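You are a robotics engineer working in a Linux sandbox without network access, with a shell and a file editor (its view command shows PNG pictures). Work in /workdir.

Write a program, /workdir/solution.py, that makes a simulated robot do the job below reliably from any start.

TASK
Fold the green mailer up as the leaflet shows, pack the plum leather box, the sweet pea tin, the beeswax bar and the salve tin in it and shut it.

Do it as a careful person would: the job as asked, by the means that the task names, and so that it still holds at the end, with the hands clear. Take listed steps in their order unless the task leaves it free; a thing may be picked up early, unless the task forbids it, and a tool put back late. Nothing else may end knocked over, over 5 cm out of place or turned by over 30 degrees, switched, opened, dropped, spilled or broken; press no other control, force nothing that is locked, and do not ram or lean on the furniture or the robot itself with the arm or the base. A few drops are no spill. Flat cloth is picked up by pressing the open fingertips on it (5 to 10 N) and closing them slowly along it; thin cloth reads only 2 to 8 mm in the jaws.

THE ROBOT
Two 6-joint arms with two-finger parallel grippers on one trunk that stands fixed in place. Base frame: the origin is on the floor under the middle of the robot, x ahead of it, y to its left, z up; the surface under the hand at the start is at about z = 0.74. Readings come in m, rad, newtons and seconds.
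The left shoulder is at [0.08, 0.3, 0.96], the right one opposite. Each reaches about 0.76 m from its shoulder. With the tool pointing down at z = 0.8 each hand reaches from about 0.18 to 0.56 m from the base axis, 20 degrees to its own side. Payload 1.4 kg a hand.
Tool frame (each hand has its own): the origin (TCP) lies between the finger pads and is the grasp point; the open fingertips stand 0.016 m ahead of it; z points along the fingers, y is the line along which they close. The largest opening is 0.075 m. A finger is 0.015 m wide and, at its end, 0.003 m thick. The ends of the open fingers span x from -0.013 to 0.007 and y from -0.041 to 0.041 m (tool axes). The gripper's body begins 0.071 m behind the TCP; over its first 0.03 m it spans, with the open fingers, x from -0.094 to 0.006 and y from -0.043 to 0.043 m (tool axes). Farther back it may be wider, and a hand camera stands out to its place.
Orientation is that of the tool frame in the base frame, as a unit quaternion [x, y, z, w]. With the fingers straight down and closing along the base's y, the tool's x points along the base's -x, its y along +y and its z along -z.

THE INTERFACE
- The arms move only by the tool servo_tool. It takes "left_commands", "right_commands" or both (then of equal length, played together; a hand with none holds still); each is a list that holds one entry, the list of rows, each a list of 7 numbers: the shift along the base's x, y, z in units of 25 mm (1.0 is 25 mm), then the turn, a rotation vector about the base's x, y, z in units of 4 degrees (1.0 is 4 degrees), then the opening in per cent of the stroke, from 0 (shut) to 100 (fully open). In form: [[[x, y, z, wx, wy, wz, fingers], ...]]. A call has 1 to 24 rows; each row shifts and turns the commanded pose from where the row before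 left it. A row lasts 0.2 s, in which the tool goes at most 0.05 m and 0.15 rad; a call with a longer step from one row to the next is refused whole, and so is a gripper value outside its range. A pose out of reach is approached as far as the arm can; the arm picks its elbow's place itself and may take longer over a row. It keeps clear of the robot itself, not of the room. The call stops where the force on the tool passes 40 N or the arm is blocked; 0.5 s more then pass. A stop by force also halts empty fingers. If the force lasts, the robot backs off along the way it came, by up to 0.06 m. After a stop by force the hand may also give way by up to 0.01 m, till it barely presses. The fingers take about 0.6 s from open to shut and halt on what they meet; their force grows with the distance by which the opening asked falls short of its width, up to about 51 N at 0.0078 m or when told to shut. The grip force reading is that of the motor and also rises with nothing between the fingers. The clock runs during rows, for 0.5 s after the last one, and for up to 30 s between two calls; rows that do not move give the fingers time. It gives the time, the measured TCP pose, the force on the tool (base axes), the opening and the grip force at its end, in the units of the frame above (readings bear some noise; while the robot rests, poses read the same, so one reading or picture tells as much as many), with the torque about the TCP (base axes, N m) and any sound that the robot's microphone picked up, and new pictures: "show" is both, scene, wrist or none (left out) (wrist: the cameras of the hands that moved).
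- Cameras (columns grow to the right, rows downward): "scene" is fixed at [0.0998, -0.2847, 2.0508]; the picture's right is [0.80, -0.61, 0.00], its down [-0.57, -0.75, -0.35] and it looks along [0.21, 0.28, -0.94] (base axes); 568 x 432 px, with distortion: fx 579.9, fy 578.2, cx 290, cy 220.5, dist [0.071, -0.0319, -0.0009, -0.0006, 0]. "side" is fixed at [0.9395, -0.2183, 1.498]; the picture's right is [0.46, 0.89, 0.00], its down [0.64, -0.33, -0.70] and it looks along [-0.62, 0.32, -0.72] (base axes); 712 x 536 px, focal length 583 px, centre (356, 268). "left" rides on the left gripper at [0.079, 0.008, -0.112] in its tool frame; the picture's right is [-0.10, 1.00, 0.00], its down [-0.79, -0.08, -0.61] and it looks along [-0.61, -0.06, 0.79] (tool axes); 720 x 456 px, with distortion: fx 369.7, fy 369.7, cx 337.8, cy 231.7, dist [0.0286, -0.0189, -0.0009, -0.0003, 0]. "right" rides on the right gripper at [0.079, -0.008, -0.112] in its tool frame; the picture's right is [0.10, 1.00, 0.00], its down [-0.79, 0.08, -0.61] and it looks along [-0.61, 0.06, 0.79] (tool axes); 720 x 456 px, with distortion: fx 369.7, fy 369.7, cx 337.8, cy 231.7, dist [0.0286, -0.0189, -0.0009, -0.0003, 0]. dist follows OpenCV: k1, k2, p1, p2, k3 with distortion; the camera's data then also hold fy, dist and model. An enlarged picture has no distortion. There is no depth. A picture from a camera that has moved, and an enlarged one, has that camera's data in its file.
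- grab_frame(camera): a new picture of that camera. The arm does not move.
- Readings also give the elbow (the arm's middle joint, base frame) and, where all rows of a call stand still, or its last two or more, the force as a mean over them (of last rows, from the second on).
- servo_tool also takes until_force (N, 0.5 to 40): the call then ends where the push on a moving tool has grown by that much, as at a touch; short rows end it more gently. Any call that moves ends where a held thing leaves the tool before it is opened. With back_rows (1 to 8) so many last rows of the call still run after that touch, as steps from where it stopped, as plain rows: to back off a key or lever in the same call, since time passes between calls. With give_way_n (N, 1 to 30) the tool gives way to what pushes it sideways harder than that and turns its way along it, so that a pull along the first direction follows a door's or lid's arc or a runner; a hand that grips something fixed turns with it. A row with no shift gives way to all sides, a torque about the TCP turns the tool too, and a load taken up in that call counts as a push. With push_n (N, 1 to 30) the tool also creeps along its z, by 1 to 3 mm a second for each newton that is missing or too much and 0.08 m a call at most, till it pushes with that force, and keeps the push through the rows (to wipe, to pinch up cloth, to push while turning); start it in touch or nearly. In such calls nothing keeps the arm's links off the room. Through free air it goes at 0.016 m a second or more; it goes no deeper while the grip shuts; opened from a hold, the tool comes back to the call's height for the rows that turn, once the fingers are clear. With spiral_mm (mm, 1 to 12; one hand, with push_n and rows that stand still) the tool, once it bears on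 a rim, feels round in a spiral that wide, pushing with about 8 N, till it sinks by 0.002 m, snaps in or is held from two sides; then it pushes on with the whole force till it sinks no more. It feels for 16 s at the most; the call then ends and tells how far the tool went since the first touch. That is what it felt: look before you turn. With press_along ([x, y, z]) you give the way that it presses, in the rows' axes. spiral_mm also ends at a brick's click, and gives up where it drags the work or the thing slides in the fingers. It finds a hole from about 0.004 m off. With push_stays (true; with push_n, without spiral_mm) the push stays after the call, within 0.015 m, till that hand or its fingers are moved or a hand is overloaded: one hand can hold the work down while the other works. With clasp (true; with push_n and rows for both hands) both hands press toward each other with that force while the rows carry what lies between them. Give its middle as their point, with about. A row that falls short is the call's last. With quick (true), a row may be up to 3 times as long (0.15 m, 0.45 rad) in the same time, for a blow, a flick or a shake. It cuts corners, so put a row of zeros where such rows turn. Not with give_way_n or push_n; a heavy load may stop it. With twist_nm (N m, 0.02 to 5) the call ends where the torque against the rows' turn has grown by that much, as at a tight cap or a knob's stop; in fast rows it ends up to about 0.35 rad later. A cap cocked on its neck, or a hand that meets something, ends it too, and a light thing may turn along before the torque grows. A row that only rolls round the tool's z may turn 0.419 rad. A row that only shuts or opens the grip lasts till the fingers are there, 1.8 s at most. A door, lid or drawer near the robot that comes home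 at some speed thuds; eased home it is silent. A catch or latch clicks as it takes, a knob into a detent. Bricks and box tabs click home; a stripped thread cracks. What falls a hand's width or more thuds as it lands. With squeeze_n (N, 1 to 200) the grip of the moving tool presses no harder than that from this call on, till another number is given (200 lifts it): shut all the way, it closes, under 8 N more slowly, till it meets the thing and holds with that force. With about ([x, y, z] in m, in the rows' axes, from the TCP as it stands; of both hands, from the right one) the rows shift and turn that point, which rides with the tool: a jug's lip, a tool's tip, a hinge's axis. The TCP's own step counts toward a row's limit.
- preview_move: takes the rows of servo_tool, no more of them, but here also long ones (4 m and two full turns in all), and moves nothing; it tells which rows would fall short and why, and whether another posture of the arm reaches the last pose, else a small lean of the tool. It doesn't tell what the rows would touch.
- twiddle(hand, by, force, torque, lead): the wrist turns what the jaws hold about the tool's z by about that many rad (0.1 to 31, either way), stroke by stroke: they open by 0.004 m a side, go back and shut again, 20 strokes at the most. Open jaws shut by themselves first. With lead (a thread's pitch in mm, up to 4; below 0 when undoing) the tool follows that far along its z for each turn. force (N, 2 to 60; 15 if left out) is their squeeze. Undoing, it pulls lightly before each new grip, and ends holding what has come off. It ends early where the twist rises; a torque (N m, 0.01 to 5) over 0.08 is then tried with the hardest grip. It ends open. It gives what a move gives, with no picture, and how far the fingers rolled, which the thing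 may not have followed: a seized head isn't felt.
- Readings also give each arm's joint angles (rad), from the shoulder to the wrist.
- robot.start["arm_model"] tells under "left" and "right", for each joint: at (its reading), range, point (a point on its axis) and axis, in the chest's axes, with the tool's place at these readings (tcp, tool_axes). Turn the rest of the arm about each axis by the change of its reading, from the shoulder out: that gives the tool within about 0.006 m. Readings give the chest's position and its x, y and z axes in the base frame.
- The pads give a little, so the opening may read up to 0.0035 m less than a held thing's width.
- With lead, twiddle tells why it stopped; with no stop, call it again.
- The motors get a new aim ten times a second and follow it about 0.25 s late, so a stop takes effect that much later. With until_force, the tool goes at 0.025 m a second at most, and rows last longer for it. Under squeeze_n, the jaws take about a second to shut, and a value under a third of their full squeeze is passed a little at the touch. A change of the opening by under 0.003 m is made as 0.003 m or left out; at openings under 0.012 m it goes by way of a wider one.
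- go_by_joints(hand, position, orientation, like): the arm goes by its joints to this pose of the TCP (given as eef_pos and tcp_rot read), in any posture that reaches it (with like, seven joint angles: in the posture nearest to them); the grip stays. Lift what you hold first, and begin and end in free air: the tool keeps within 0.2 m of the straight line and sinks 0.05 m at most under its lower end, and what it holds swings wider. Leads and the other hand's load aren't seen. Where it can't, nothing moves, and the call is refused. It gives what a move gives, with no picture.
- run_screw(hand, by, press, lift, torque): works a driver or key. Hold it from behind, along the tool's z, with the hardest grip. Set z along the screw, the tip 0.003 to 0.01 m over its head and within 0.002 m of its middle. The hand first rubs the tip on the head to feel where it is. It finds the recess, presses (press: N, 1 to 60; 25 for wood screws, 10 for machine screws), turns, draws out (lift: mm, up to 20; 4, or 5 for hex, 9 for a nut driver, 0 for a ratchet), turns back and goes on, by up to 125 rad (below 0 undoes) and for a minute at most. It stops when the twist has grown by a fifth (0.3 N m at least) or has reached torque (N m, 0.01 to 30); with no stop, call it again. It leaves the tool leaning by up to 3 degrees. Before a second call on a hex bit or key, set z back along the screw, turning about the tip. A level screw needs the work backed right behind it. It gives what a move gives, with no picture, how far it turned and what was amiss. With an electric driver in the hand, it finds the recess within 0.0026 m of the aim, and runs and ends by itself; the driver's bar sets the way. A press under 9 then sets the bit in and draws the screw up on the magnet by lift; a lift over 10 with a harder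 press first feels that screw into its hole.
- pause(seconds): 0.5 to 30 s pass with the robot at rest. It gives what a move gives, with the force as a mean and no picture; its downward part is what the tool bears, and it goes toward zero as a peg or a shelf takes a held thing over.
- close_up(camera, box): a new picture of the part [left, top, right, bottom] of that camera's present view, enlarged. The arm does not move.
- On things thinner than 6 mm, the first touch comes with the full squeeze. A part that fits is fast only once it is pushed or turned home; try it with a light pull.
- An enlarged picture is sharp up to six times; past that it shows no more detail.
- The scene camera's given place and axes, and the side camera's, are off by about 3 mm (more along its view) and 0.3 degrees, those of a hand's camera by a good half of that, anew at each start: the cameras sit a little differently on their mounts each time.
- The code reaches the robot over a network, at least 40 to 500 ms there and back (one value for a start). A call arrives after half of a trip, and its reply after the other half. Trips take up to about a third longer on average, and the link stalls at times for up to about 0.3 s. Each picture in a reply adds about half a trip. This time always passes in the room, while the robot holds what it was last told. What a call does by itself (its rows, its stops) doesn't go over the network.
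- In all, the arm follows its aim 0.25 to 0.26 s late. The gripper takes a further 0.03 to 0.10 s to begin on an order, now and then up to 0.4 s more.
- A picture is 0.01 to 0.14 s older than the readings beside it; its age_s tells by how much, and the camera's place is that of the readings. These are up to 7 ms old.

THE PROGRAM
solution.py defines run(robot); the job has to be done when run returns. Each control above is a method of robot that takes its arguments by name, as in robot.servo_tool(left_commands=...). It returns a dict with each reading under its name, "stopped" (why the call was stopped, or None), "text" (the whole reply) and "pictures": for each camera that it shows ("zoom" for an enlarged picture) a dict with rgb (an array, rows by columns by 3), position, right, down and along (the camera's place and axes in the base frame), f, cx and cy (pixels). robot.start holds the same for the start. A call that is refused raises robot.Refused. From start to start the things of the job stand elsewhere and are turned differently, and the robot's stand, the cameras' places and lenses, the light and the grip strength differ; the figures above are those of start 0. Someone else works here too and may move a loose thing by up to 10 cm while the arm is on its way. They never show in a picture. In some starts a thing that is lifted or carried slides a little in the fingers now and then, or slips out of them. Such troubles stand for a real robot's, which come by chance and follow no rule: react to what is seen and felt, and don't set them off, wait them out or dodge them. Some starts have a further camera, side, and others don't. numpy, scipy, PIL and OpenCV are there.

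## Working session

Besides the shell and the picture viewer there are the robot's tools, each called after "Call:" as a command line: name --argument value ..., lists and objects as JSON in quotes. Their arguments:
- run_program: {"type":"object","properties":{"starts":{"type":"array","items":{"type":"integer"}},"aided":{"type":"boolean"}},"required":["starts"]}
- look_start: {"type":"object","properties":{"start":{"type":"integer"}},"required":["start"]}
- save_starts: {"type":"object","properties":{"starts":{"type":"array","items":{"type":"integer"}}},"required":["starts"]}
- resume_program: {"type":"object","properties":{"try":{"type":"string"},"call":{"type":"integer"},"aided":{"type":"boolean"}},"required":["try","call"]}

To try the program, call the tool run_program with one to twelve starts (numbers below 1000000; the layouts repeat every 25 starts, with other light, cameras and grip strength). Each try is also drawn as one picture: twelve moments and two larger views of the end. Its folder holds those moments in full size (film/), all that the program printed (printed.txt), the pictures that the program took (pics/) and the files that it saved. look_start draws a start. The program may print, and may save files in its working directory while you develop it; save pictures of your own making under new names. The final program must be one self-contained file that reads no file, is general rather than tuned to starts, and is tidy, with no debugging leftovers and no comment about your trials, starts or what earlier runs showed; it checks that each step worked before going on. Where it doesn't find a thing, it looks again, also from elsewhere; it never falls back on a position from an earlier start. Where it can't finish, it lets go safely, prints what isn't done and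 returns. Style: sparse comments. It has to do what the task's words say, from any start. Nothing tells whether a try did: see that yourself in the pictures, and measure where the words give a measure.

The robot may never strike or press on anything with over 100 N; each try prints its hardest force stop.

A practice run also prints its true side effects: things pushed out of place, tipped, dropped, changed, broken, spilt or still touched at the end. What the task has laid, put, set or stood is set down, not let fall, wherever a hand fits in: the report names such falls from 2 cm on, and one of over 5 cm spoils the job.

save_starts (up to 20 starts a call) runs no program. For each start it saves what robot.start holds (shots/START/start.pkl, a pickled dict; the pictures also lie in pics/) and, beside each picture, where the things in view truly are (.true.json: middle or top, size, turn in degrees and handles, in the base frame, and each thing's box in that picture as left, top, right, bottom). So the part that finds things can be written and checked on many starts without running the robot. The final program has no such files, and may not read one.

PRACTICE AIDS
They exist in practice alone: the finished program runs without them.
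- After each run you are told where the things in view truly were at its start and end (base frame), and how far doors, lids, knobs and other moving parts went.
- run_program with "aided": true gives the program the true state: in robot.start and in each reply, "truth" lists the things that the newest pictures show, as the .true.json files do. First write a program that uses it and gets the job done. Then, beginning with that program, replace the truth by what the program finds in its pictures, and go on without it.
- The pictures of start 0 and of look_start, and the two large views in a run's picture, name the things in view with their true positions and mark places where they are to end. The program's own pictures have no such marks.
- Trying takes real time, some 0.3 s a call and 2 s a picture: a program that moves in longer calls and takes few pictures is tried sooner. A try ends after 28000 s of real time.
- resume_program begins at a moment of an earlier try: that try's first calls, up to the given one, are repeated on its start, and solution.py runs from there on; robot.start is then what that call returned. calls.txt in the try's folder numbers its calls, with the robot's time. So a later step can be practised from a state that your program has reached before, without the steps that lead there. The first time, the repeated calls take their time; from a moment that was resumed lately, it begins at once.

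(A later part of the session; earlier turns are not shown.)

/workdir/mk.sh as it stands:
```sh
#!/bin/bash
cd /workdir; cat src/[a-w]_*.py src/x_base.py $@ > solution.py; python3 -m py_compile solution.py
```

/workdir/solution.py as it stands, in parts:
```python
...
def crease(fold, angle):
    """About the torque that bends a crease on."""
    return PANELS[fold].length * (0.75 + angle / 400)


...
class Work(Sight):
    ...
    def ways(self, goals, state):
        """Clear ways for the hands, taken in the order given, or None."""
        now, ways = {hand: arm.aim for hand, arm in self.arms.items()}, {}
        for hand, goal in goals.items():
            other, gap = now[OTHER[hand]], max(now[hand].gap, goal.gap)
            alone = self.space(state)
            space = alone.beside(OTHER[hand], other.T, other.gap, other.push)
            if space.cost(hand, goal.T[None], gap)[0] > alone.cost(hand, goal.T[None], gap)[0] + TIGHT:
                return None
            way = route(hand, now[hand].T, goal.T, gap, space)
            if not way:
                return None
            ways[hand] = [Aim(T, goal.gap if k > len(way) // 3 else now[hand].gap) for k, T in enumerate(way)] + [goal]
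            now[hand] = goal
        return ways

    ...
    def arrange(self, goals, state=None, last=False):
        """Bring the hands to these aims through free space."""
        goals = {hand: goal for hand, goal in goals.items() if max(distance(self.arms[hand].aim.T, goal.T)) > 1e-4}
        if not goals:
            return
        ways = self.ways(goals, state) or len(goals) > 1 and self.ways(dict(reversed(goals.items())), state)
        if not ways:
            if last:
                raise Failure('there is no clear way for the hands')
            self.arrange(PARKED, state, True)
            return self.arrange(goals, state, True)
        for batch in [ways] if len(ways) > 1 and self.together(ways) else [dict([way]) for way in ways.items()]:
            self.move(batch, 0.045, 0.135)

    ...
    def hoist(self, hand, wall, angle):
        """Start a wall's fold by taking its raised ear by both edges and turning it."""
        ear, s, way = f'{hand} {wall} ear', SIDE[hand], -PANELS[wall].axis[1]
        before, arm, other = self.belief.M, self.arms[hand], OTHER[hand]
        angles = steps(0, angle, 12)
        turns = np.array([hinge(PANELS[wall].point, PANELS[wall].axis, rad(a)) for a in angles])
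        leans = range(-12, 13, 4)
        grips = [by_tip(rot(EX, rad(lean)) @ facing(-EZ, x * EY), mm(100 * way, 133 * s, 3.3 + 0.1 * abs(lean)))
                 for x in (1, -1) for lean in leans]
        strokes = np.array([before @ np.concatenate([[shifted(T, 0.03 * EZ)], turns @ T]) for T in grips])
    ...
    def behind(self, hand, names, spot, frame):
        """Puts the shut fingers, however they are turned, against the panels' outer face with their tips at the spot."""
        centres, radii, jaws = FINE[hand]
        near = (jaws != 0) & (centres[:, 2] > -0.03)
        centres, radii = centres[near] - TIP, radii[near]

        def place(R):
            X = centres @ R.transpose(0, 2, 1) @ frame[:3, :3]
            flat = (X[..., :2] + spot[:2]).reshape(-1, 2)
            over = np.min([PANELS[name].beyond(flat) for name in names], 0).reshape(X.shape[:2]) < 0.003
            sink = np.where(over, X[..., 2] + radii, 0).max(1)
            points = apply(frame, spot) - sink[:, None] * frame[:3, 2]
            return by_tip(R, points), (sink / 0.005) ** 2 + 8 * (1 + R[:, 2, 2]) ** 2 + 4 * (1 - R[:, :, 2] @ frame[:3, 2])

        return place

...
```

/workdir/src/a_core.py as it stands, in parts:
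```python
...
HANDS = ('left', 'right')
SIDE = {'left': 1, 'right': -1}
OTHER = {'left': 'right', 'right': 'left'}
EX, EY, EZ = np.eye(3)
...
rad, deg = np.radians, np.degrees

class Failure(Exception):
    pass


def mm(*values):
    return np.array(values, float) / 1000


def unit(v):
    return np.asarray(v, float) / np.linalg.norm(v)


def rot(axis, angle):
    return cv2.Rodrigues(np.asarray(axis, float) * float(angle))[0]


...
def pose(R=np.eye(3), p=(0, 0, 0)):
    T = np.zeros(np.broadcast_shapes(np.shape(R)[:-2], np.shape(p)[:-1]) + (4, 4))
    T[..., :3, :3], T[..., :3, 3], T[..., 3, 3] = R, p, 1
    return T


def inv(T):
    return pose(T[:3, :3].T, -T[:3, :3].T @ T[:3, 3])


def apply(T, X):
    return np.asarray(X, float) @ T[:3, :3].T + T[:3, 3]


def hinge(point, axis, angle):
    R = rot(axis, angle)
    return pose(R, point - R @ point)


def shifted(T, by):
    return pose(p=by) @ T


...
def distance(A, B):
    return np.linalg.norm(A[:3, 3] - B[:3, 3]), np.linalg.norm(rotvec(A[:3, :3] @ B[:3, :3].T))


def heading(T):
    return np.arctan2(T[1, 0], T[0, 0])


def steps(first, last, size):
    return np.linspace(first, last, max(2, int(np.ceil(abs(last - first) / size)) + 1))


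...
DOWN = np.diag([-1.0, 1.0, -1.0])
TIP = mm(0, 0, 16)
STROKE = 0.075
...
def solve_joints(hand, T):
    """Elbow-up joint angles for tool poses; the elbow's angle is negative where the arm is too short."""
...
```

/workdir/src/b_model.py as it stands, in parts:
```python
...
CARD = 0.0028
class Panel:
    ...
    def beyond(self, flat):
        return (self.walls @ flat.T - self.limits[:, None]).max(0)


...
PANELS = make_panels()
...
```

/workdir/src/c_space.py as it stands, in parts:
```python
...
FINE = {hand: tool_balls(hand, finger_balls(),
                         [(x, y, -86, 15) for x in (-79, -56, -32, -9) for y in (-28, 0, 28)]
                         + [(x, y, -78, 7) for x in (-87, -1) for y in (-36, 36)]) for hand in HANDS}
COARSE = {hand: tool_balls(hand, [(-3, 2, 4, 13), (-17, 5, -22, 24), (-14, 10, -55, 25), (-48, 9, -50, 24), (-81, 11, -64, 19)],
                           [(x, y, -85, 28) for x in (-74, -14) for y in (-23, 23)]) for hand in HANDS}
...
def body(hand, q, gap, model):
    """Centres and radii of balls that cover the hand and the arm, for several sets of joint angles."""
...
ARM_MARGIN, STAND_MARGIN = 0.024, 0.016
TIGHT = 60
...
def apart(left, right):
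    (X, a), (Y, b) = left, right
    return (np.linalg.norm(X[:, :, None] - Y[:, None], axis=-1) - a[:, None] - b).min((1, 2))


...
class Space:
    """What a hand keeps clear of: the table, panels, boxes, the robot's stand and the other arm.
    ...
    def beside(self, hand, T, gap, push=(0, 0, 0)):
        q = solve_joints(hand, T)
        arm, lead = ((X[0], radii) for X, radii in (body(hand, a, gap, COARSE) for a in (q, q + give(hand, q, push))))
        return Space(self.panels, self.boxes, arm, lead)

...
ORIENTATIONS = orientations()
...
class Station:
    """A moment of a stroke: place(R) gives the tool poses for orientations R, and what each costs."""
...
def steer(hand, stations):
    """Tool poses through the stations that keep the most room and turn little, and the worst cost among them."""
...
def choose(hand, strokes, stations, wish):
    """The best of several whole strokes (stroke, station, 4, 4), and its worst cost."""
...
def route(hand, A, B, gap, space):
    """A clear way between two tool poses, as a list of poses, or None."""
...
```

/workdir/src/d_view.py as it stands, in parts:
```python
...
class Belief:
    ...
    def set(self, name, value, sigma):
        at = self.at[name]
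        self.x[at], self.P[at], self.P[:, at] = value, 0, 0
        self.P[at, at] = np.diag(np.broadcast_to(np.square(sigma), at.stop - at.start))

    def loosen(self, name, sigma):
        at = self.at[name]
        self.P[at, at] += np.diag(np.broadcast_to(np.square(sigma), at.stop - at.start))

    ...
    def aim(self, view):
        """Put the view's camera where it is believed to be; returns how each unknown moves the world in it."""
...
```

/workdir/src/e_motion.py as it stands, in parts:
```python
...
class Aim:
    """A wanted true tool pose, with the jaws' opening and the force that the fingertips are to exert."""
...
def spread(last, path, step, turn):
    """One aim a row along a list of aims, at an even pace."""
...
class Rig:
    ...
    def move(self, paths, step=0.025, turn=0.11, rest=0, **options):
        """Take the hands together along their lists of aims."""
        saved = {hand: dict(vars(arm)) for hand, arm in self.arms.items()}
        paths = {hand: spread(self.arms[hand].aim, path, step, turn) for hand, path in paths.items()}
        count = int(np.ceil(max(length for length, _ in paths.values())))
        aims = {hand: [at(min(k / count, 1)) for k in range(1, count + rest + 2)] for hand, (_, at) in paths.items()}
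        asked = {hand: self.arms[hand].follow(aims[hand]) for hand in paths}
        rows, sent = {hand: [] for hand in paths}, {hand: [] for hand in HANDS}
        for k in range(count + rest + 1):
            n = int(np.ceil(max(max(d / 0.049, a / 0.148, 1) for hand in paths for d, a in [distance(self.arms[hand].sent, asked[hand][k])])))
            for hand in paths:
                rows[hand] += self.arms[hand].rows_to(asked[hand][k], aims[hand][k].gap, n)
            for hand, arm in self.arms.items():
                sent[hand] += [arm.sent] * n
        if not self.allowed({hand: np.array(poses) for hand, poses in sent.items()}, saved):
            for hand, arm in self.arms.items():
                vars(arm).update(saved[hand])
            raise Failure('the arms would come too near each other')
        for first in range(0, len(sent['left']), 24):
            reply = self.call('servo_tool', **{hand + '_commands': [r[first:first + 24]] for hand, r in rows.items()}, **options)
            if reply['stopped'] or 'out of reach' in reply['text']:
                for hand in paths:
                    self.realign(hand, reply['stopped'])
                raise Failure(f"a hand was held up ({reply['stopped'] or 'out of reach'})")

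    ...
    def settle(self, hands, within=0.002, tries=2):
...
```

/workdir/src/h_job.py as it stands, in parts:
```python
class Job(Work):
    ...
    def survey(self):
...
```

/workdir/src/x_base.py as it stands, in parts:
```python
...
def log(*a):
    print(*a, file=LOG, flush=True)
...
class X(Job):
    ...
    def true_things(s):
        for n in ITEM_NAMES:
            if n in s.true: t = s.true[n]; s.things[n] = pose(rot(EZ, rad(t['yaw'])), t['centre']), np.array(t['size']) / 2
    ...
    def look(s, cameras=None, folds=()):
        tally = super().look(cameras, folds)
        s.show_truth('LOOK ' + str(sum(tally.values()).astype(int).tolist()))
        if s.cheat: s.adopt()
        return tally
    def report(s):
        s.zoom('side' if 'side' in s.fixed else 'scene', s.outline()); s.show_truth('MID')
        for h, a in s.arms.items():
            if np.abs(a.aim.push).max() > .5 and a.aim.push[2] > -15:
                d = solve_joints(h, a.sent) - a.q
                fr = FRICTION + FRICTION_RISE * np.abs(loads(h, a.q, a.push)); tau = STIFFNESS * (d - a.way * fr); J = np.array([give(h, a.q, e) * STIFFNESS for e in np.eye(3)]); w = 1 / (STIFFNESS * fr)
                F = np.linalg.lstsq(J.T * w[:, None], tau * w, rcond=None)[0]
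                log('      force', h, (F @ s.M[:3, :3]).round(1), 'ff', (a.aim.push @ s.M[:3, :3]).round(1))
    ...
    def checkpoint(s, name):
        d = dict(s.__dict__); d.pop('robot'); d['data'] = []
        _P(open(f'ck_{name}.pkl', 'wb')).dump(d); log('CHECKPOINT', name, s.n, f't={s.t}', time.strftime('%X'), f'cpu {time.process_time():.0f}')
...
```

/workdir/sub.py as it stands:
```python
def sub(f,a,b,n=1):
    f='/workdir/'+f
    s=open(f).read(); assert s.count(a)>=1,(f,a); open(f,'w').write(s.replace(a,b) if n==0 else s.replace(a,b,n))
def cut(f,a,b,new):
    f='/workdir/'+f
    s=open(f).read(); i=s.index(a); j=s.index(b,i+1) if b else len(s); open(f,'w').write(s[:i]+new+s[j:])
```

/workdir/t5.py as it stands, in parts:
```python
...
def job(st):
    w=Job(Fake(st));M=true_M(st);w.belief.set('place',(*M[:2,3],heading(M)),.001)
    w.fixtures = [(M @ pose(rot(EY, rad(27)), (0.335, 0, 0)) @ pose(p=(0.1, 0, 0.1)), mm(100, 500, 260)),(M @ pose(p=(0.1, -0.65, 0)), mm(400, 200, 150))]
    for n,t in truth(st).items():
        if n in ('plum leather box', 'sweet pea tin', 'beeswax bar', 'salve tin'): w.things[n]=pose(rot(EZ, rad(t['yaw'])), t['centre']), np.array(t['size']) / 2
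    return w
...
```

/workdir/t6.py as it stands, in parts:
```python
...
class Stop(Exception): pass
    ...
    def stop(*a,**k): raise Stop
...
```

View /workdir/pics/a.png

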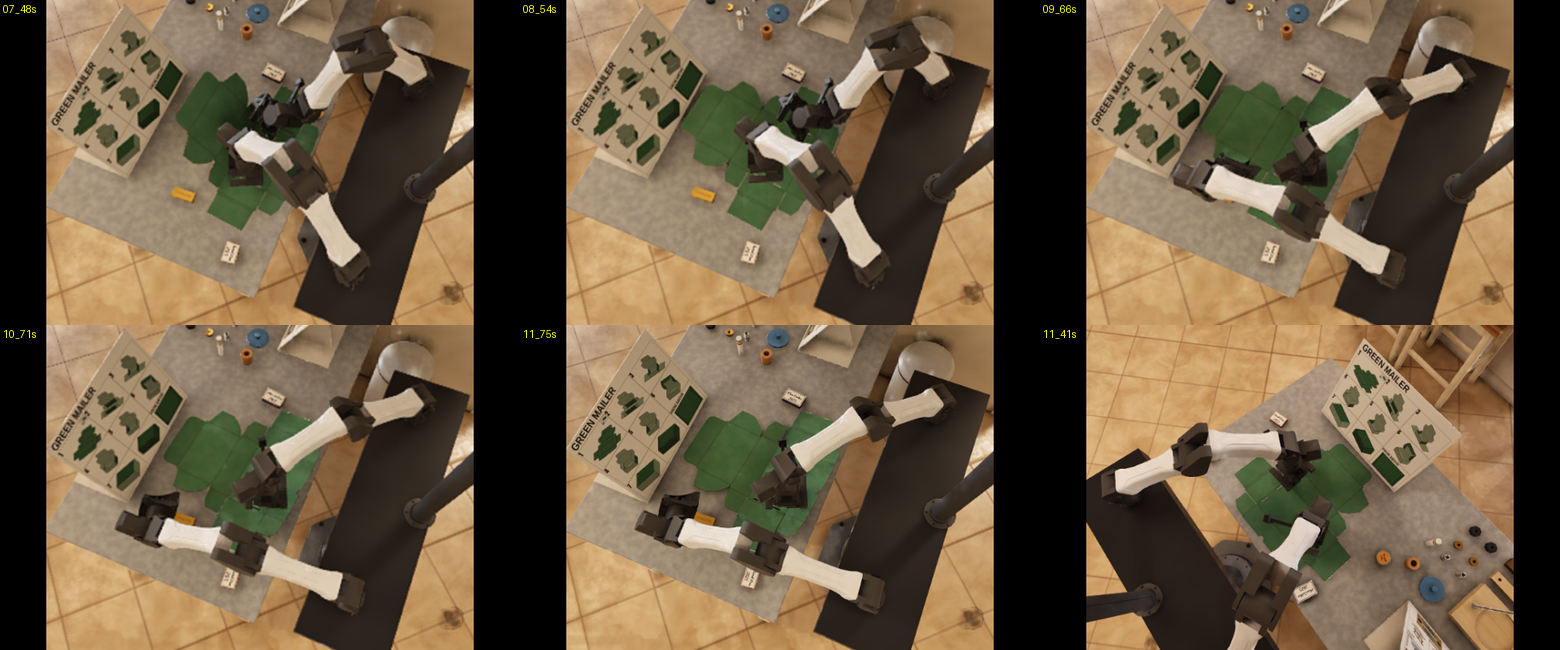

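```bash
cd /workdir
cat > src/g_work.py <<'EOF'


def facing(z, x):
    z = unit(z)
    x = unit(x - z * (z @ x))
    return np.c_[x, np.cross(z, x), z]


def by_tip(R, point, tip=TIP):
    return pose(R, point - R @ tip)


def upright(most):
    return ORIENTATIONS[-ORIENTATIONS[:, 2, 2] > np.cos(rad(most))]


def crease(fold, angle):
    """About the torque that bends a crease on."""
    return PANELS[fold].length * (0.75 + angle / 400)


def rest_after(angle):
    return 0.58 * (angle - 12)


DIRECTIONS = np.array([unit(d) for d in product((-1, -0.4, 0, 0.4, 1), repeat=3) if max(map(abs, d)) == 1])
HOLD, PRY, SQUEEZE, SPAN = 20, 5, 28, 0.07
STEPWISE = False
HOLDING = np.array([rot(EZ, rad(turn)) @ DOWN @ rot(EY, rad(lean)) for turn in range(0, 360, 30) for lean in (-12, 0, 12, 24)])
PARKED = {hand: Aim(pose(facing(-EZ, np.array([-0.5, s, 0])), (0.31, 0.3 * s, 0.93)), 0.04) for hand, s in SIDE.items()}


class Plan:
    """A stroke of one hand from a free entry on, with the pose in which the other hand holds the mailer down."""

    def __init__(self, cost, hand, entry, path, hold=None):
        self.cost, self.hand, self.entry, self.path, self.hold = cost, hand, entry, path, hold


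def best_plan(plans, what, good=10):
    found = []
    for plan in filter(None, plans):
        found.append(plan)
        if plan.cost < good:
            break
    if not found:
        raise Failure(f'no hand can get at the {what}')
    return min(found, key=lambda plan: plan.cost)


class Hands(Sight):
    """Travel through free space, and holding the mailer down."""

    holding = None

    def space(self, changes=None):
        return Space(self.belief.poses(changes), self.fixtures + list(self.things.values()))

    def ways(self, goals):
        """Clear ways for the hands, taken in the order given, or None."""
        now, ways, alone = {hand: arm.aim for hand, arm in self.arms.items()}, {}, self.space()
        for hand, goal in goals.items():
            other, gap = now[OTHER[hand]], max(now[hand].gap, goal.gap)
            space = alone.beside(OTHER[hand], other.T, other.gap, other.push)
            if space.cost(hand, goal.T[None], gap)[0] > alone.cost(hand, goal.T[None], gap)[0] + TIGHT:
                return None
            way = route(hand, now[hand].T, goal.T, gap, space)
            if not way:
                return None
            ways[hand] = [Aim(T, goal.gap if k > len(way) // 3 else now[hand].gap) for k, T in enumerate(way)] + [goal]
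            now[hand] = goal
        return ways

    def together(self, ways):
        balls = []
        for hand, way in ways.items():
            at = spread(self.arms[hand].aim, way, 0.045, 0.135)[1]
            balls.append(body(hand, solve_joints(hand, np.array([at(t).T for t in np.arange(1, 20) / 20])), STROKE, COARSE))
        return apart(*balls).min() > ARM_MARGIN

    def arrange(self, goals, last=False):
        """Bring the hands to these aims through free space."""
        goals = {hand: goal for hand, goal in goals.items()
                 if max(*distance(self.arms[hand].aim.T, goal.T), abs(self.arms[hand].aim.gap - goal.gap)) > 1e-4}
        if not goals:
            return
        if self.holding in goals:
            self.let_go()
        ways = self.ways(goals) or len(goals) > 1 and self.ways(dict(reversed(goals.items())))
        if not ways:
            if last:
                raise Failure('there is no clear way for the hands')
            self.arrange(PARKED, True)
            return self.arrange(goals, True)
        for batch in [ways] if len(ways) > 1 and self.together(ways) else [dict([way]) for way in ways.items()]:
            self.move(batch, 0.045, 0.135)

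    def way_off(self, hand, T, gap, space, length=0.03):
        """The pose to which a hand gets most freely away from where it touches."""
        lengths = np.array([0.25, 0.5, 1]) * length
        poses = pose(p=DIRECTIONS[:, None] * lengths[:, None]) @ T
        cost = space.cost(hand, poses.reshape(-1, 4, 4), gap, 0.009).reshape(poses.shape[:2])
        return poses[(cost.sum(1) + 3 * DIRECTIONS @ T[:3, 2]).argmin(), -1]

    def holder(self, hand, names, spaces, points, pushes):
        """The best pose in which an open hand holds the mailer down against these pushes, its lack of room and its drawbacks."""
        M, poses = self.belief.M, self.belief.poses()
        grid = np.array([(x, y, CARD) for x in np.arange(-0.05, 0.26, 0.025) for y in np.arange(-0.224, 0.23, 0.032)])
        T = M @ by_tip(HOLDING[None], grid[:, None]).reshape(-1, 4, 4)
        if self.holding == hand:
            T = np.r_[T, [self.arms[hand].aim.T]]
        for jaw in (1, -1):
            tips = T[:, :3] @ (0, jaw * SPAN / 2, TIP[2], 1)
            T = T[np.min([PANELS[name].beyond(apply(inv(poses[name]), tips)[:, :2]) for name in names], 0) < -0.009]
        twist = np.abs(np.cross(T[:, None, :3, 3] - points, pushes)[..., 2]).max(1)
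        wish = (twist / 0.12) ** 2 + (deg(np.arccos(-T[:, 2, 2])) / 8) ** 2 + 4 * np.any(T != self.arms[hand].aim.T, (1, 2))
        strokes = np.stack([pose(p=0.03 * EZ) @ T] + [T] * len(spaces), 1)
        best, worst = choose(hand, strokes, [Station(spaces[0], SPAN)] + [Station(space, SPAN, -HOLD * EZ) for space in spaces], wish)
        return T[best], worst, wish[best]

    def held(self, cost, hand, entry, path, states, supports=('floor',)):
        """The plan for a stroke through these states with a hold by the other hand, or None."""
        spaces = [self.space(state).beside(hand, aim.T, aim.gap, aim.push) for state, aim in zip(states, path)]
        points, pushes = np.array([apply(aim.T, TIP) for aim in path]), np.array([aim.push for aim in path])
        hold, tight, drawback = self.holder(OTHER[hand], supports, spaces, points, pushes)
        log('   plan', hand, round(cost), round(tight), round(drawback, 1), (apply(inv(self.belief.M), hold[:3, 3]) * 1000).round())
        return Plan(cost + tight + drawback, hand, entry, path, hold) if tight < TIGHT else None

    def begin(self, plan, force=HOLD):
        """Go to the plan's entry, hold the mailer down, look from close by and move the plan to where the mailer is seen."""
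        other, before, goals = OTHER[plan.hand], self.belief.M, {plan.hand: plan.entry}
        stays = plan.hold is None or self.holding == other and np.all(plan.hold == self.arms[other].aim.T)
        if not stays:
            goals[other] = Aim(shifted(plan.hold, 0.03 * EZ), SPAN)
        self.arrange(goals)
        if plan.hold is not None and self.holding != other:
            self.arrange({other: Aim(shifted(plan.hold, 0.03 * EZ), SPAN)})
            self.move({other: [Aim(shifted(plan.hold, 0.009 * EZ))]}, 0.012)
            self.touch({other: [Aim(plan.hold), Aim(plan.hold, SPAN, -2 * EZ, 3), Aim(plan.hold, SPAN, -force * EZ)]})
            self.holding = other
        self.look([plan.hand])
        change = self.belief.M @ inv(before)
        return [Aim(change @ aim.T, aim.gap, change[:3, :3] @ aim.push) for aim in plan.path]

    def touch(self, paths):
        """A slow move into contact; a force stop at the first touch is no harm."""
        try:
            self.move(paths, 0.003)
        except Stopped:
            self.move(paths, 0.002)

    def let_go(self):
        hand, self.holding = self.holding, None
        if hand:
            T = self.arms[hand].aim.T
            self.move({hand: [Aim(T, push=-2 * EZ), Aim(shifted(T, 0.005 * EZ), rows=1.5), Aim(shifted(T, 0.03 * EZ))]}, 0.02)

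    def creased(self, state):
        for fold, angle in state.items():
            self.belief.set(fold, max(self.belief[fold][0], rad(rest_after(angle))), rad(4 + angle / 25))


class Work(Hands):
    """The strokes that fold the card."""

    def plan_pry(self, hand, fold, name, spots, way, angle):
        M, gap, clear = self.belief.M, 0.05, 0.011
        out, along, axis = M[:3, :3] @ way, M[:3, :3] @ np.cross(EZ, way), M[:3, :3] @ PANELS[fold].axis
        angles = np.r_[0, steps(0, angle, 10)]
        states = [{fold: a} for a in angles]
        frames, strokes, wish = [self.belief.poses(state)[name] for state in states], [], []
        for spot, jaw, lean in product(spots, (1, -1), range(-12, 13, 4)):
            R = rot(along, rad(5)) @ facing(-EZ, jaw * along) @ rot(EY, rad(lean))
            edge = np.array([apply(T, spot) for T in frames])
            edge[0] += clear * out
            strokes.append(by_tip(R, np.r_[[edge[0] + 0.035 * EZ], edge], TIP + (0.006 * np.sign(lean), jaw * gap / 2, 0)))
            wish.append((lean / 3) ** 2)
        lift = crease(fold, 20) * rad(angle) / np.linalg.norm(np.diff(edge[1:], axis=0), axis=1).sum()
        pushes = [0 * EZ] + [rot(axis, rad(a)) @ (min(a / 10, 1) * lift * EZ - PRY * out) for a in angles[1:]]
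        stations = [Station(self.space(), gap)] + [Station(self.space(state), gap, push) for state, push in zip(states, pushes)]
        best, worst = choose(hand, np.array(strokes), stations, wish)
        if worst < TIGHT:
            entry, *path = strokes[best]
            return self.held(worst + wish[best], hand, Aim(entry, gap), [Aim(T, gap, p) for T, p in zip(path, pushes)], states)

    def pry(self, plan):
        """Lift a flat panel by the friction of a finger pad against its edge."""
        hand, (beside, edge, *arc) = plan.hand, self.begin(plan)
        out = unit(beside.T[:3, 3] - edge.T[:3, 3])
        self.move({hand: [Aim(shifted(beside.T, 0.008 * EZ))]}, 0.012)
        self.settle([hand], 0.004)
        self.touch({hand: [Aim(beside.T, push=-2 * EZ)]})
        self.move({hand: [Aim(edge.T, push=-1.5 * EZ), Aim(edge.T, push=edge.push - EZ)]}, 0.005)
        miss = self.arms[hand].T[:3, 3] - edge.T[:3, 3]
        if abs(miss @ out) < 0.011:
            self.move({hand: [Aim(shifted(aim.T, miss), push=aim.push) for aim in arc]}, 0.009)
            self.report()
        T = self.arms[hand].aim.T
        self.move({hand: [Aim(shifted(T, d * out + h * EZ)) for d, h in ((0.003, 0), (0.014, 0.012), (0.014, 0.03))]}, 0.015)

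    def plan_hoist(self, hand, wall, angle):
        M, s, angles = self.belief.M, SIDE[hand], steps(0, angle, 12)
        turns = np.array([hinge(PANELS[wall].point, PANELS[wall].axis, rad(a)) for a in angles])
        leans = range(-12, 13, 4)
        grips = [by_tip(rot(EX, rad(lean)) @ facing(-EZ, x * EY), mm(-100 * PANELS[wall].axis[1], 133 * s, 3.3 + 0.1 * abs(lean)))
                 for x in (1, -1) for lean in leans]
        strokes = np.array([M @ np.concatenate([[shifted(T, 0.04 * EZ)], turns @ T]) for T in grips])
        states = [{wall: a} for a in angles]
        stations = [Station(self.space(), STROKE)] + [Station(self.space(state), 0.064) for state in states]
        best, worst = choose(hand, strokes, stations, [(lean / 5) ** 2 for lean in leans] * 2)
        if worst < TIGHT:
            entry, *path = strokes[best]
            return self.held(worst, hand, Aim(entry, STROKE), [Aim(T, STROKE, EZ) for T in path], states)

    def hoist(self, plan):
        """Start a wall's fold by taking its raised ear by both edges and turning it."""
        hand, (grip, *arc) = plan.hand, self.begin(plan)
        arm = self.arms[hand]
        self.move({hand: [Aim(shifted(grip.T, 0.022 * EZ))]}, 0.012)
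        self.settle([hand], 0.003)
        self.move({hand: [Aim(shifted(grip.T, 0.007 * EZ))]}, 0.008)
        self.touch({hand: [Aim(grip.T, push=-EZ)]})
        self.move({hand: [Aim(grip.T, 0, -EZ)]}, rest=2, squeeze_n=SQUEEZE)
        if arm.gap > 0.05:
            self.move({hand: [Aim(aim.T, 0, aim.push) for aim in arc]}, 0.01, 0.08)
            self.report()
            self.move({hand: [Aim(aim.T) for aim in arc[::-1][:len(arc) // 2 + 1]]}, 0.015, 0.11)
        T = arm.aim.T
        self.move({hand: [Aim(T, STROKE)]}, squeeze_n=200)
        self.move({hand: [Aim(shifted(T, -0.04 * T[:3, 2]))]}, 0.02)

    def behind(self, hand, names, spot, frame):
        """Puts the shut fingers, however they are turned, against the panels' outer face with their tips at the spot."""
        centres, radii, jaws = FINE[hand]
        near = (jaws != 0) & (centres[:, 2] > -0.03)
        centres, radii = centres[near] - TIP, radii[near]

        def place(R):
            X = centres @ R.transpose(0, 2, 1) @ frame[:3, :3]
            flat = (X[..., :2] + spot[:2]).reshape(-1, 2)
            over = np.min([PANELS[name].beyond(flat) for name in names], 0).reshape(X.shape[:2]) < 0.003
            sink = np.where(over, X[..., 2] + radii, 0).max(1)
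            points = apply(frame, spot) - sink[:, None] * frame[:3, 2]
            return by_tip(R, points), (sink / 0.003) ** 2 + 8 * (1 + R[:, 2, 2]) ** 2 + 4 * (1 - R[:, :, 2] @ frame[:3, 2])

        return place

    def plan_push(self, hand, names, spots, states, supports=('floor',)):
        frames = [self.belief.poses(state)[names[0]] for state in states]
        spots, stations, other = np.broadcast_to(spots, (len(states), 3)), [], OTHER[hand]
        for k, (state, frame, spot) in enumerate(zip(states, frames, spots)):
            a, b = max(k - 1, 0), max(k, 1)
            work = sum(crease(fold, state[fold]) * rad(states[b][fold] - states[a][fold]) for fold in state)
            push = min(k, 1) * work / np.linalg.norm(apply(frames[b], spot) - apply(frames[a], spot)) * frame[:3, 2]
            stations.append(Station(self.space(state), 0, push, self.behind(hand, names, spot, frame)))
        path, worst = steer(hand, stations)
        for again in (True, False):
            if worst > TIGHT:
                log('   steer', hand, worst)
                return None
            aims = [Aim(T, 0, station.push) for T, station in zip(path, stations)]
            plan = self.held(worst, hand, None, aims, states, supports)
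            if plan:
                space = self.space().beside(other, plan.hold, SPAN, -HOLD * EZ)
                plan.entry, plan.states = Aim(self.way_off(hand, path[0], 0, space), 0), states
                return plan
            if again:
                points, pushes = np.array([T[:3, 3] for T in path]), np.array([station.push for station in stations])
                guess = [station.space.beside(hand, by_tip(facing(f[:3, 2] * 0.3 - EZ - 0.7 * SIDE[hand] * EY, -EX), p), 0)
                         for station, f, p in zip(stations, frames, points)]
                hold = self.holder(other, supports, guess, points, pushes)[0]
                for station in stations:
                    station.space = station.space.beside(other, hold, SPAN, -HOLD * EZ)
                path, worst = steer(hand, stations)

    def push(self, plan, press=0.0):
        """Fold through the plan's states with shut fingertips."""
        hand, path = plan.hand, self.begin(plan)
        self.move({hand: path[:1]}, 0.008)
        if STEPWISE:
            for k in range(1, len(path), 2):
                self.move({hand: path[k:k + 2]}, 0.014)
                self.report()
        else:
            self.move({hand: path[1:]}, 0.014)
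        last = path[-1]
        if press:
            self.move({hand: [Aim(last.T, 0, last.push + press * unit(last.push))]}, rest=1)
        self.report()
        self.creased(plan.states[-1])
        rests, other = self.belief.angles, self.arms[OTHER[hand]].aim
        back = [aim.T for aim, state in zip(path, plan.states) if any(state[fold] > rests[fold] - 25 for fold in state)]
        off = self.way_off(hand, back[0], 0, self.space().beside(OTHER[hand], other.T, other.gap, other.push))
        self.move({hand: [Aim(T) for T in back[::-1] + [off]]}, 0.025)
EOF
python - <<'EOF'
from sub import *
sub('src/a_core.py',"class Failure(Exception):\n    pass\n","class Failure(Exception):\n    pass\n\n\nclass Stopped(Failure):\n    pass\n")
sub('src/e_motion.py',"raise Failure(f\"a hand was held up","raise Stopped(f\"a hand was held up")
sub('src/e_motion.py',"""                for hand in paths:
                    self.realign""","""                for hand in paths:
                    self.realign""")
EOF
grep -n "commanded pose is now" -r runs/024_start5/printed.txt runs/022_start16/printed.txt | head -3; python - <<'EOF'
import pickle
EOF
cat > t7.py <<'EOF'
from t5 import *
import dev
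dev.log=lambda *a:None
for st in (2,16,5,8,0,20):
  w=job(st);M=w.belief.M;print(st,M[:2,3],round(deg(heading(M))))
  for h,s in SIDE.items():
    w.belief.set('back',0,.01);w.belief.set(h+' back ear',rad(15),.01)
    row=[(a,(lambda p:p and round(p.cost))(w.plan_hoist(h,'back',a))) for a in (55,65,70)]
    w.belief.set('back',rad(21),.01)
    S=[{'back':a} for a in steps(20,92,13)]
    for sp in ((244,110),(225,118),(165,113),(185,120)):
      t=time.time();p=w.plan_push(h,(h+' wing','lid','tuck'),mm(sp[0],s*sp[1],0),S); row.append((sp,p and round(p.cost)))
    print('  ',h,*row);w.belief.set(h+' back ear',0,.01)
EOF
python t7.py
```

```text
2 [0.376 0.053] -3
   left (55, 4) (65, 4) (70, None) ((244, 110), 60) ((225, 118), 12) ((165, 113), 13) ((185, 120), 14)
   right (55, 4) (65, 4) (70, 20) ((244, 110), 7) ((225, 118), 19) ((165, 113), 11) ((185, 120), 11)
16 [0.422 0.034] -5
   left (55, 4) (65, 4) (70, 21) ((244, 110), None) ((225, 118), 50) ((165, 113), 13) ((185, 120), 46)
   right (55, 4) (65, 4) (70, 20) ((244, 110), 44) ((225, 118), 10) ((165, 113), 11) ((185, 120), 13)
5 [ 0.435 -0.029] 3
   left (55, 4) (65, 4) (70, 20) ((244, 110), None) ((225, 118), 13) ((165, 113), 9) ((185, 120), 17)
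   right (55, 4) (65, 4) (70, 20) ((244, 110), None) ((225, 118), 23) ((165, 113), 12) ((185, 120), 16)
8 [ 0.434 -0.129] -11
   left (55, None) (65, None) (70, None) ((244, 110), None) ((225, 118), None) ((165, 113), 7) ((185, 120), 12)
   right (55, 4) (65, 6) (70, 32) ((244, 110), None) ((225, 118), 43) ((165, 113), 17) ((185, 120), 21)
0 [0.307 0.091] 25
   left (55, None) (65, None) (70, None) ((244, 110), 15) ((225, 118), 28) ((165, 113), 28) ((185, 120), 23)
   right (55, 4) (65, 6) (70, 22) ((244, 110), None) ((225, 118), 25) ((165, 113), 12) ((185, 120), 15)
20 [0.453 0.027] 27
   left (55, 4) (65, 6) (70, 20) ((244, 110), 7) ((225, 118), 14) ((165, 113), None) ((185, 120), 13)
   right (55, None) (65, None) (70, None) ((244, 110), None) ((225, 118), None) ((165, 113), None) ((185, 120), 57)
```

```bash
cd /workdir; cat > exp.py <<'EOF'
def after(x,fold,*others):
    x.belief.loosen('place',[.002,.002,.015])
    for o in others: x.belief.loosen(o,rad(4))
    x.look(folds=[fold])
def start_wall(x,wall,angle):
    w=1 if wall=='back' else -1
    for k in range(3):
        plans={h:x.plan_pry(h,f'{h} {wall} ear',f'{h} {wall} ear',[mm(w*a,s*166.6,0) for a in (88,96,104)],s*EY,44) for h,s in SIDE.items()}
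        p=best_plan(plans.values(),'ear',0); ear=f'{p.hand} {wall} ear'
        x.pry(p); x.creased({ear:40}); after(x,ear)
        if x.belief.angles[ear]>9: break
    x.checkpoint(wall+'pry')
    p=best_plan((x.plan_hoist(p.hand,wall,a) for a in (angle,angle-10,angle-20)),'ear',60)
    x.hoist(p); x.creased({wall:50}); after(x,wall,ear); x.checkpoint(wall+'hoist')
    return ear
@guard
def run(robot):
    global STEPWISE
    x=X(robot); x.true_things()
    x.survey(); x.checkpoint('survey')
    ear=start_wall(x,'back',65)
    S=[{'back':a} for a in steps(x.belief.angles['back']-1,92,13)]
    x.push(best_plan((x.plan_push(h,(h+' wing','lid','tuck'),mm(a,SIDE[h]*b,0),S) for a,b in ((225,116),(185,116),(165,112)) for h in sorted(HANDS,key=lambda h:h==x.holding)),'wing',16))
    after(x,'back','lid',ear); x.checkpoint('half')
    A=steps(x.belief.angles['back']-1,168,13);S=[{'back':a} for a in A]
    STEPWISE=True
    x.push(best_plan((x.plan_push(h,('lid',h+' wing'),[mm(200,s*np.interp(a,(50,105),(115,y)),0) for a in A],S,(OTHER[h]+' outer',OTHER[h]+' inner')) for y in (20,60,90) for h,s in SIDE.items()),'lid',40),1)
    after(x,'back','lid',ear); x.checkpoint('back')
EOF
./mk.sh exp.py; python -c "import solution"
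```

```text
(no output)
```

Call:
run_program --starts '[16,5]' --aided true

```text
start 16: the program ran to its end; ended at 131 s after 84 calls; force stops 0; side effects: gift box left side is still touched; gift box left inner is still touched; picture: runs/025_start16/film.png
truly, at the start (base frame, m): green mailer middle [0.422, 0.034, 0.741], turned -95.0 degrees; plum leather box middle [0.501, -0.251, 0.749], turned 174.0 degrees; green mailer inside top [0.426, 0.033, 0.743], turned -95.0 degrees; sweet pea tin middle [0.384, 0.361, 0.748], turned 96.0 degrees; beeswax bar middle [0.592, 0.256, 0.748], turned 4.0 degrees; salve tin middle [0.313, -0.167, 0.749], turned -135.0 degrees; green mailer right front ear middle [0.312, -0.092, 0.741], turned to -0.0 degrees (shut 90.0, open 0.0); green mailer right outer wall middle [0.41, -0.108, 0.741], turned to 0.0 degrees (shut 90.0, open 0.0); green mailer right wall top middle [0.407, -0.146, 0.741], turned to 0.0 degrees (shut 90.0, open 0.0); green mailer right inner wall middle [0.404, -0.182, 0.741], turned to 0.0 degrees (shut 90.0, open 0.0); green mailer front wall middle [0.322, 0.042, 0.741], turned to 0.0 degrees (shut 90.0, open 0.0); green mailer left front ear middle [0.335, 0.176, 0.741], turned to -0.0 degrees (shut 90.0, open 0.0); green mailer left outer wall middle [0.434, 0.176, 0.741], turned to 0.0 degrees (shut 90.0, open 0.0); green mailer right back ear middle [0.51, -0.109, 0.741], turned to 0.0 degrees (shut 90.0, open 0.0); green mailer left wall top middle [0.437, 0.213, 0.741], turned to 0.0 degrees (shut 90.0, open 0.0); green mailer left inner wall middle [0.44, 0.25, 0.741], turned to 0.0 degrees (shut 90.0, open 0.0)
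truly, at the end (base frame, m): green mailer middle [0.419, 0.034, 0.742], turned -95.0 degrees; plum leather box middle [0.501, -0.251, 0.749], turned 174.0 degrees; green mailer inside top [0.423, 0.033, 0.743], turned -95.0 degrees; sweet pea tin middle [0.384, 0.361, 0.748], turned 96.0 degrees; beeswax bar middle [0.592, 0.256, 0.748], turned 4.0 degrees; salve tin middle [0.313, -0.167, 0.749], turned -135.0 degrees; green mailer left wall top middle [0.434, 0.213, 0.741], turned to 0.0 degrees (shut 90.0, open 0.0); green mailer left inner wall middle [0.437, 0.25, 0.741], turned to 0.0 degrees (shut 90.0, open 0.0); green mailer left outer wall middle [0.431, 0.176, 0.741], turned to -0.0 degrees (shut 90.0, open 0.0); green mailer right lid wing middle [0.466, -0.093, 0.872], turned to 1.4 degrees (shut 90.0, open 0.0); green mailer lid middle [0.477, 0.029, 0.871], turned to 24.8 degrees (shut 90.0, open 0.0); green mailer left front ear middle [0.331, 0.176, 0.742], turned to 1.3 degrees (shut 90.0, open 0.0); green mailer left back ear middle [0.502, 0.162, 0.774], turned to -0.9 degrees (shut 90.0, open 0.0); green mailer right back ear middle [0.48, -0.107, 0.774], turned to -2.0 degrees (shut 90.0, open 0.0); green mailer back wall middle [0.49, 0.028, 0.775], turned to 81.5 degrees (shut 90.0, open 0.0); green mailer tuck flap middle [0.45, 0.031, 0.963], turned to 0.0 degrees (shut 90.0, open 0.0)
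truly, parts that move: green mailer right front ear turns from 90 (shut) to 0 (open) degrees: -0 at the start, -0 to -0 on the way, 0 at the end; green mailer right outer wall turns from 90 (shut) to 0 (open) degrees: 0 at the start, 0 to 0 on the way, -0 at the end; green mailer right wall top turns from 90 (shut) to 0 (open) degrees: 0 at the start, 0 to 0 on the way, 0 at the end; green mailer right inner wall turns from 90 (shut) to 0 (open) degrees: 0 at the start, 0 to 0 on the way, 0 at the end; green mailer front wall turns from 90 (shut) to 0 (open) degrees: 0 at the start, 0 to 0 on the way, 0 at the end; green mailer left front ear turns from 90 (shut) to 0 (open) degrees: -0 at the start, -0 to 3.1 on the way, 1.3 at the end; green mailer left outer wall turns from 90 (shut) to 0 (open) degrees: 0 at the start, 0 to 3.8 on the way, -0 at the end; green mailer right back ear turns from 90 (shut) to 0 (open) degrees: 0 at the start, -2 to 36.9 on the way, -2 at the end

start 5: the program ran to its end; ended at 90 s after 58 calls; force stops 0; side effects: gift box is still touched; picture: runs/025_start5/film.png
truly, at the start (base frame, m): green mailer middle [0.435, -0.029, 0.741], turned -87.0 degrees; plum leather box middle [0.317, -0.266, 0.749], turned 168.0 degrees; green mailer inside top [0.439, -0.029, 0.743], turned -87.0 degrees; sweet pea tin middle [0.622, 0.295, 0.748], turned -74.0 degrees; beeswax bar middle [0.33, 0.32, 0.748], turned 165.0 degrees; salve tin middle [0.59, -0.34, 0.749], turned -118.0 degrees; green mailer right front ear middle [0.343, -0.169, 0.741], turned to -0.0 degrees (shut 90.0, open 0.0); green mailer right wall top middle [0.444, -0.209, 0.741], turned to 0.0 degrees (shut 90.0, open 0.0); green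 mailer right outer wall middle [0.442, -0.172, 0.741], turned to 0.0 degrees (shut 90.0, open 0.0); green mailer right inner wall middle [0.446, -0.246, 0.741], turned to 0.0 degrees (shut 90.0, open 0.0); green mailer left front ear middle [0.329, 0.1, 0.741], turned to -0.0 degrees (shut 90.0, open 0.0); green mailer left outer wall middle [0.427, 0.113, 0.741], turned to 0.0 degrees (shut 90.0, open 0.0); green mailer left wall top middle [0.425, 0.15, 0.741], turned to 0.0 degrees (shut 90.0, open 0.0); green mailer front wall middle [0.335, -0.035, 0.741], turned to 0.0 degrees (shut 90.0, open 0.0); green mailer right back ear middle [0.541, -0.159, 0.741], turned to 0.0 degrees (shut 90.0, open 0.0); green mailer left inner wall middle [0.423, 0.187, 0.741], turned to 0.0 degrees (shut 90.0, open 0.0)
truly, at the end (base frame, m): green mailer middle [0.433, -0.028, 0.741], turned -86.0 degrees; plum leather box middle [0.317, -0.266, 0.749], turned 168.0 degrees; green mailer inside top [0.437, -0.028, 0.743], turned -86.0 degrees; sweet pea tin middle [0.622, 0.295, 0.748], turned -74.0 degrees; beeswax bar middle [0.33, 0.32, 0.748], turned 165.0 degrees; salve tin middle [0.59, -0.34, 0.749], turned -118.0 degrees; green mailer left lid wing middle [0.62, 0.106, 0.779], turned to -1.6 degrees (shut 90.0, open 0.0); green mailer left outer wall middle [0.424, 0.114, 0.742], turned to 0.0 degrees (shut 90.0, open 0.0); green mailer front wall middle [0.333, -0.035, 0.742], turned to 0.5 degrees (shut 90.0, open 0.0); green mailer left front ear middle [0.325, 0.1, 0.742], turned to 0.0 degrees (shut 90.0, open 0.0); green mailer left wall top middle [0.422, 0.151, 0.742], turned to 0.0 degrees (shut 90.0, open 0.0); green mailer left back ear middle [0.52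, 0.111, 0.759], turned to 15.3 degrees (shut 90.0, open 0.0); green mailer back wall middle [0.532, -0.022, 0.752], turned to 17.5 degrees (shut 90.0, open 0.0); green mailer lid middle [0.626, -0.016, 0.779], turned to -1.9 degrees (shut 90.0, open 0.0); green mailer tuck flap middle [0.718, -0.011, 0.805], turned to -0.0 degrees (shut 90.0, open 0.0); green mailer left inner wall middle [0.419, 0.188, 0.742], turned to 0.0 degrees (shut 90.0, open 0.0)
truly, parts that move: green mailer right front ear turns from 90 (shut) to 0 (open) degrees: -0 at the start, -0 to -0 on the way, 0 at the end; green mailer right wall top turns from 90 (shut) to 0 (open) degrees: 0 at the start, 0 to 0 on the way, -0 at the end; green mailer right outer wall turns from 90 (shut) to 0 (open) degrees: 0 at the start, 0 to 0 on the way, 0 at the end; green mailer right inner wall turns from 90 (shut) to 0 (open) degrees: 0 at the start, 0 to 0 on the way, -0 at the end; green mailer left front ear turns from 90 (shut) to 0 (open) degrees: -0 at the start, -0 to -0 on the way, 0 at the end; green mailer left outer wall turns from 90 (shut) to 0 (open) degrees: 0 at the start, 0 to 0 on the way, 0 at the end; green mailer left wall top turns from 90 (shut) to 0 (open) degrees: 0 at the start, 0 to 0 on the way, 0 at the end; green mailer front wall turns from 90 (shut) to 0 (open) degrees: 0 at the start, 0 to 0.5 on the way, 0.5 at the end
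```

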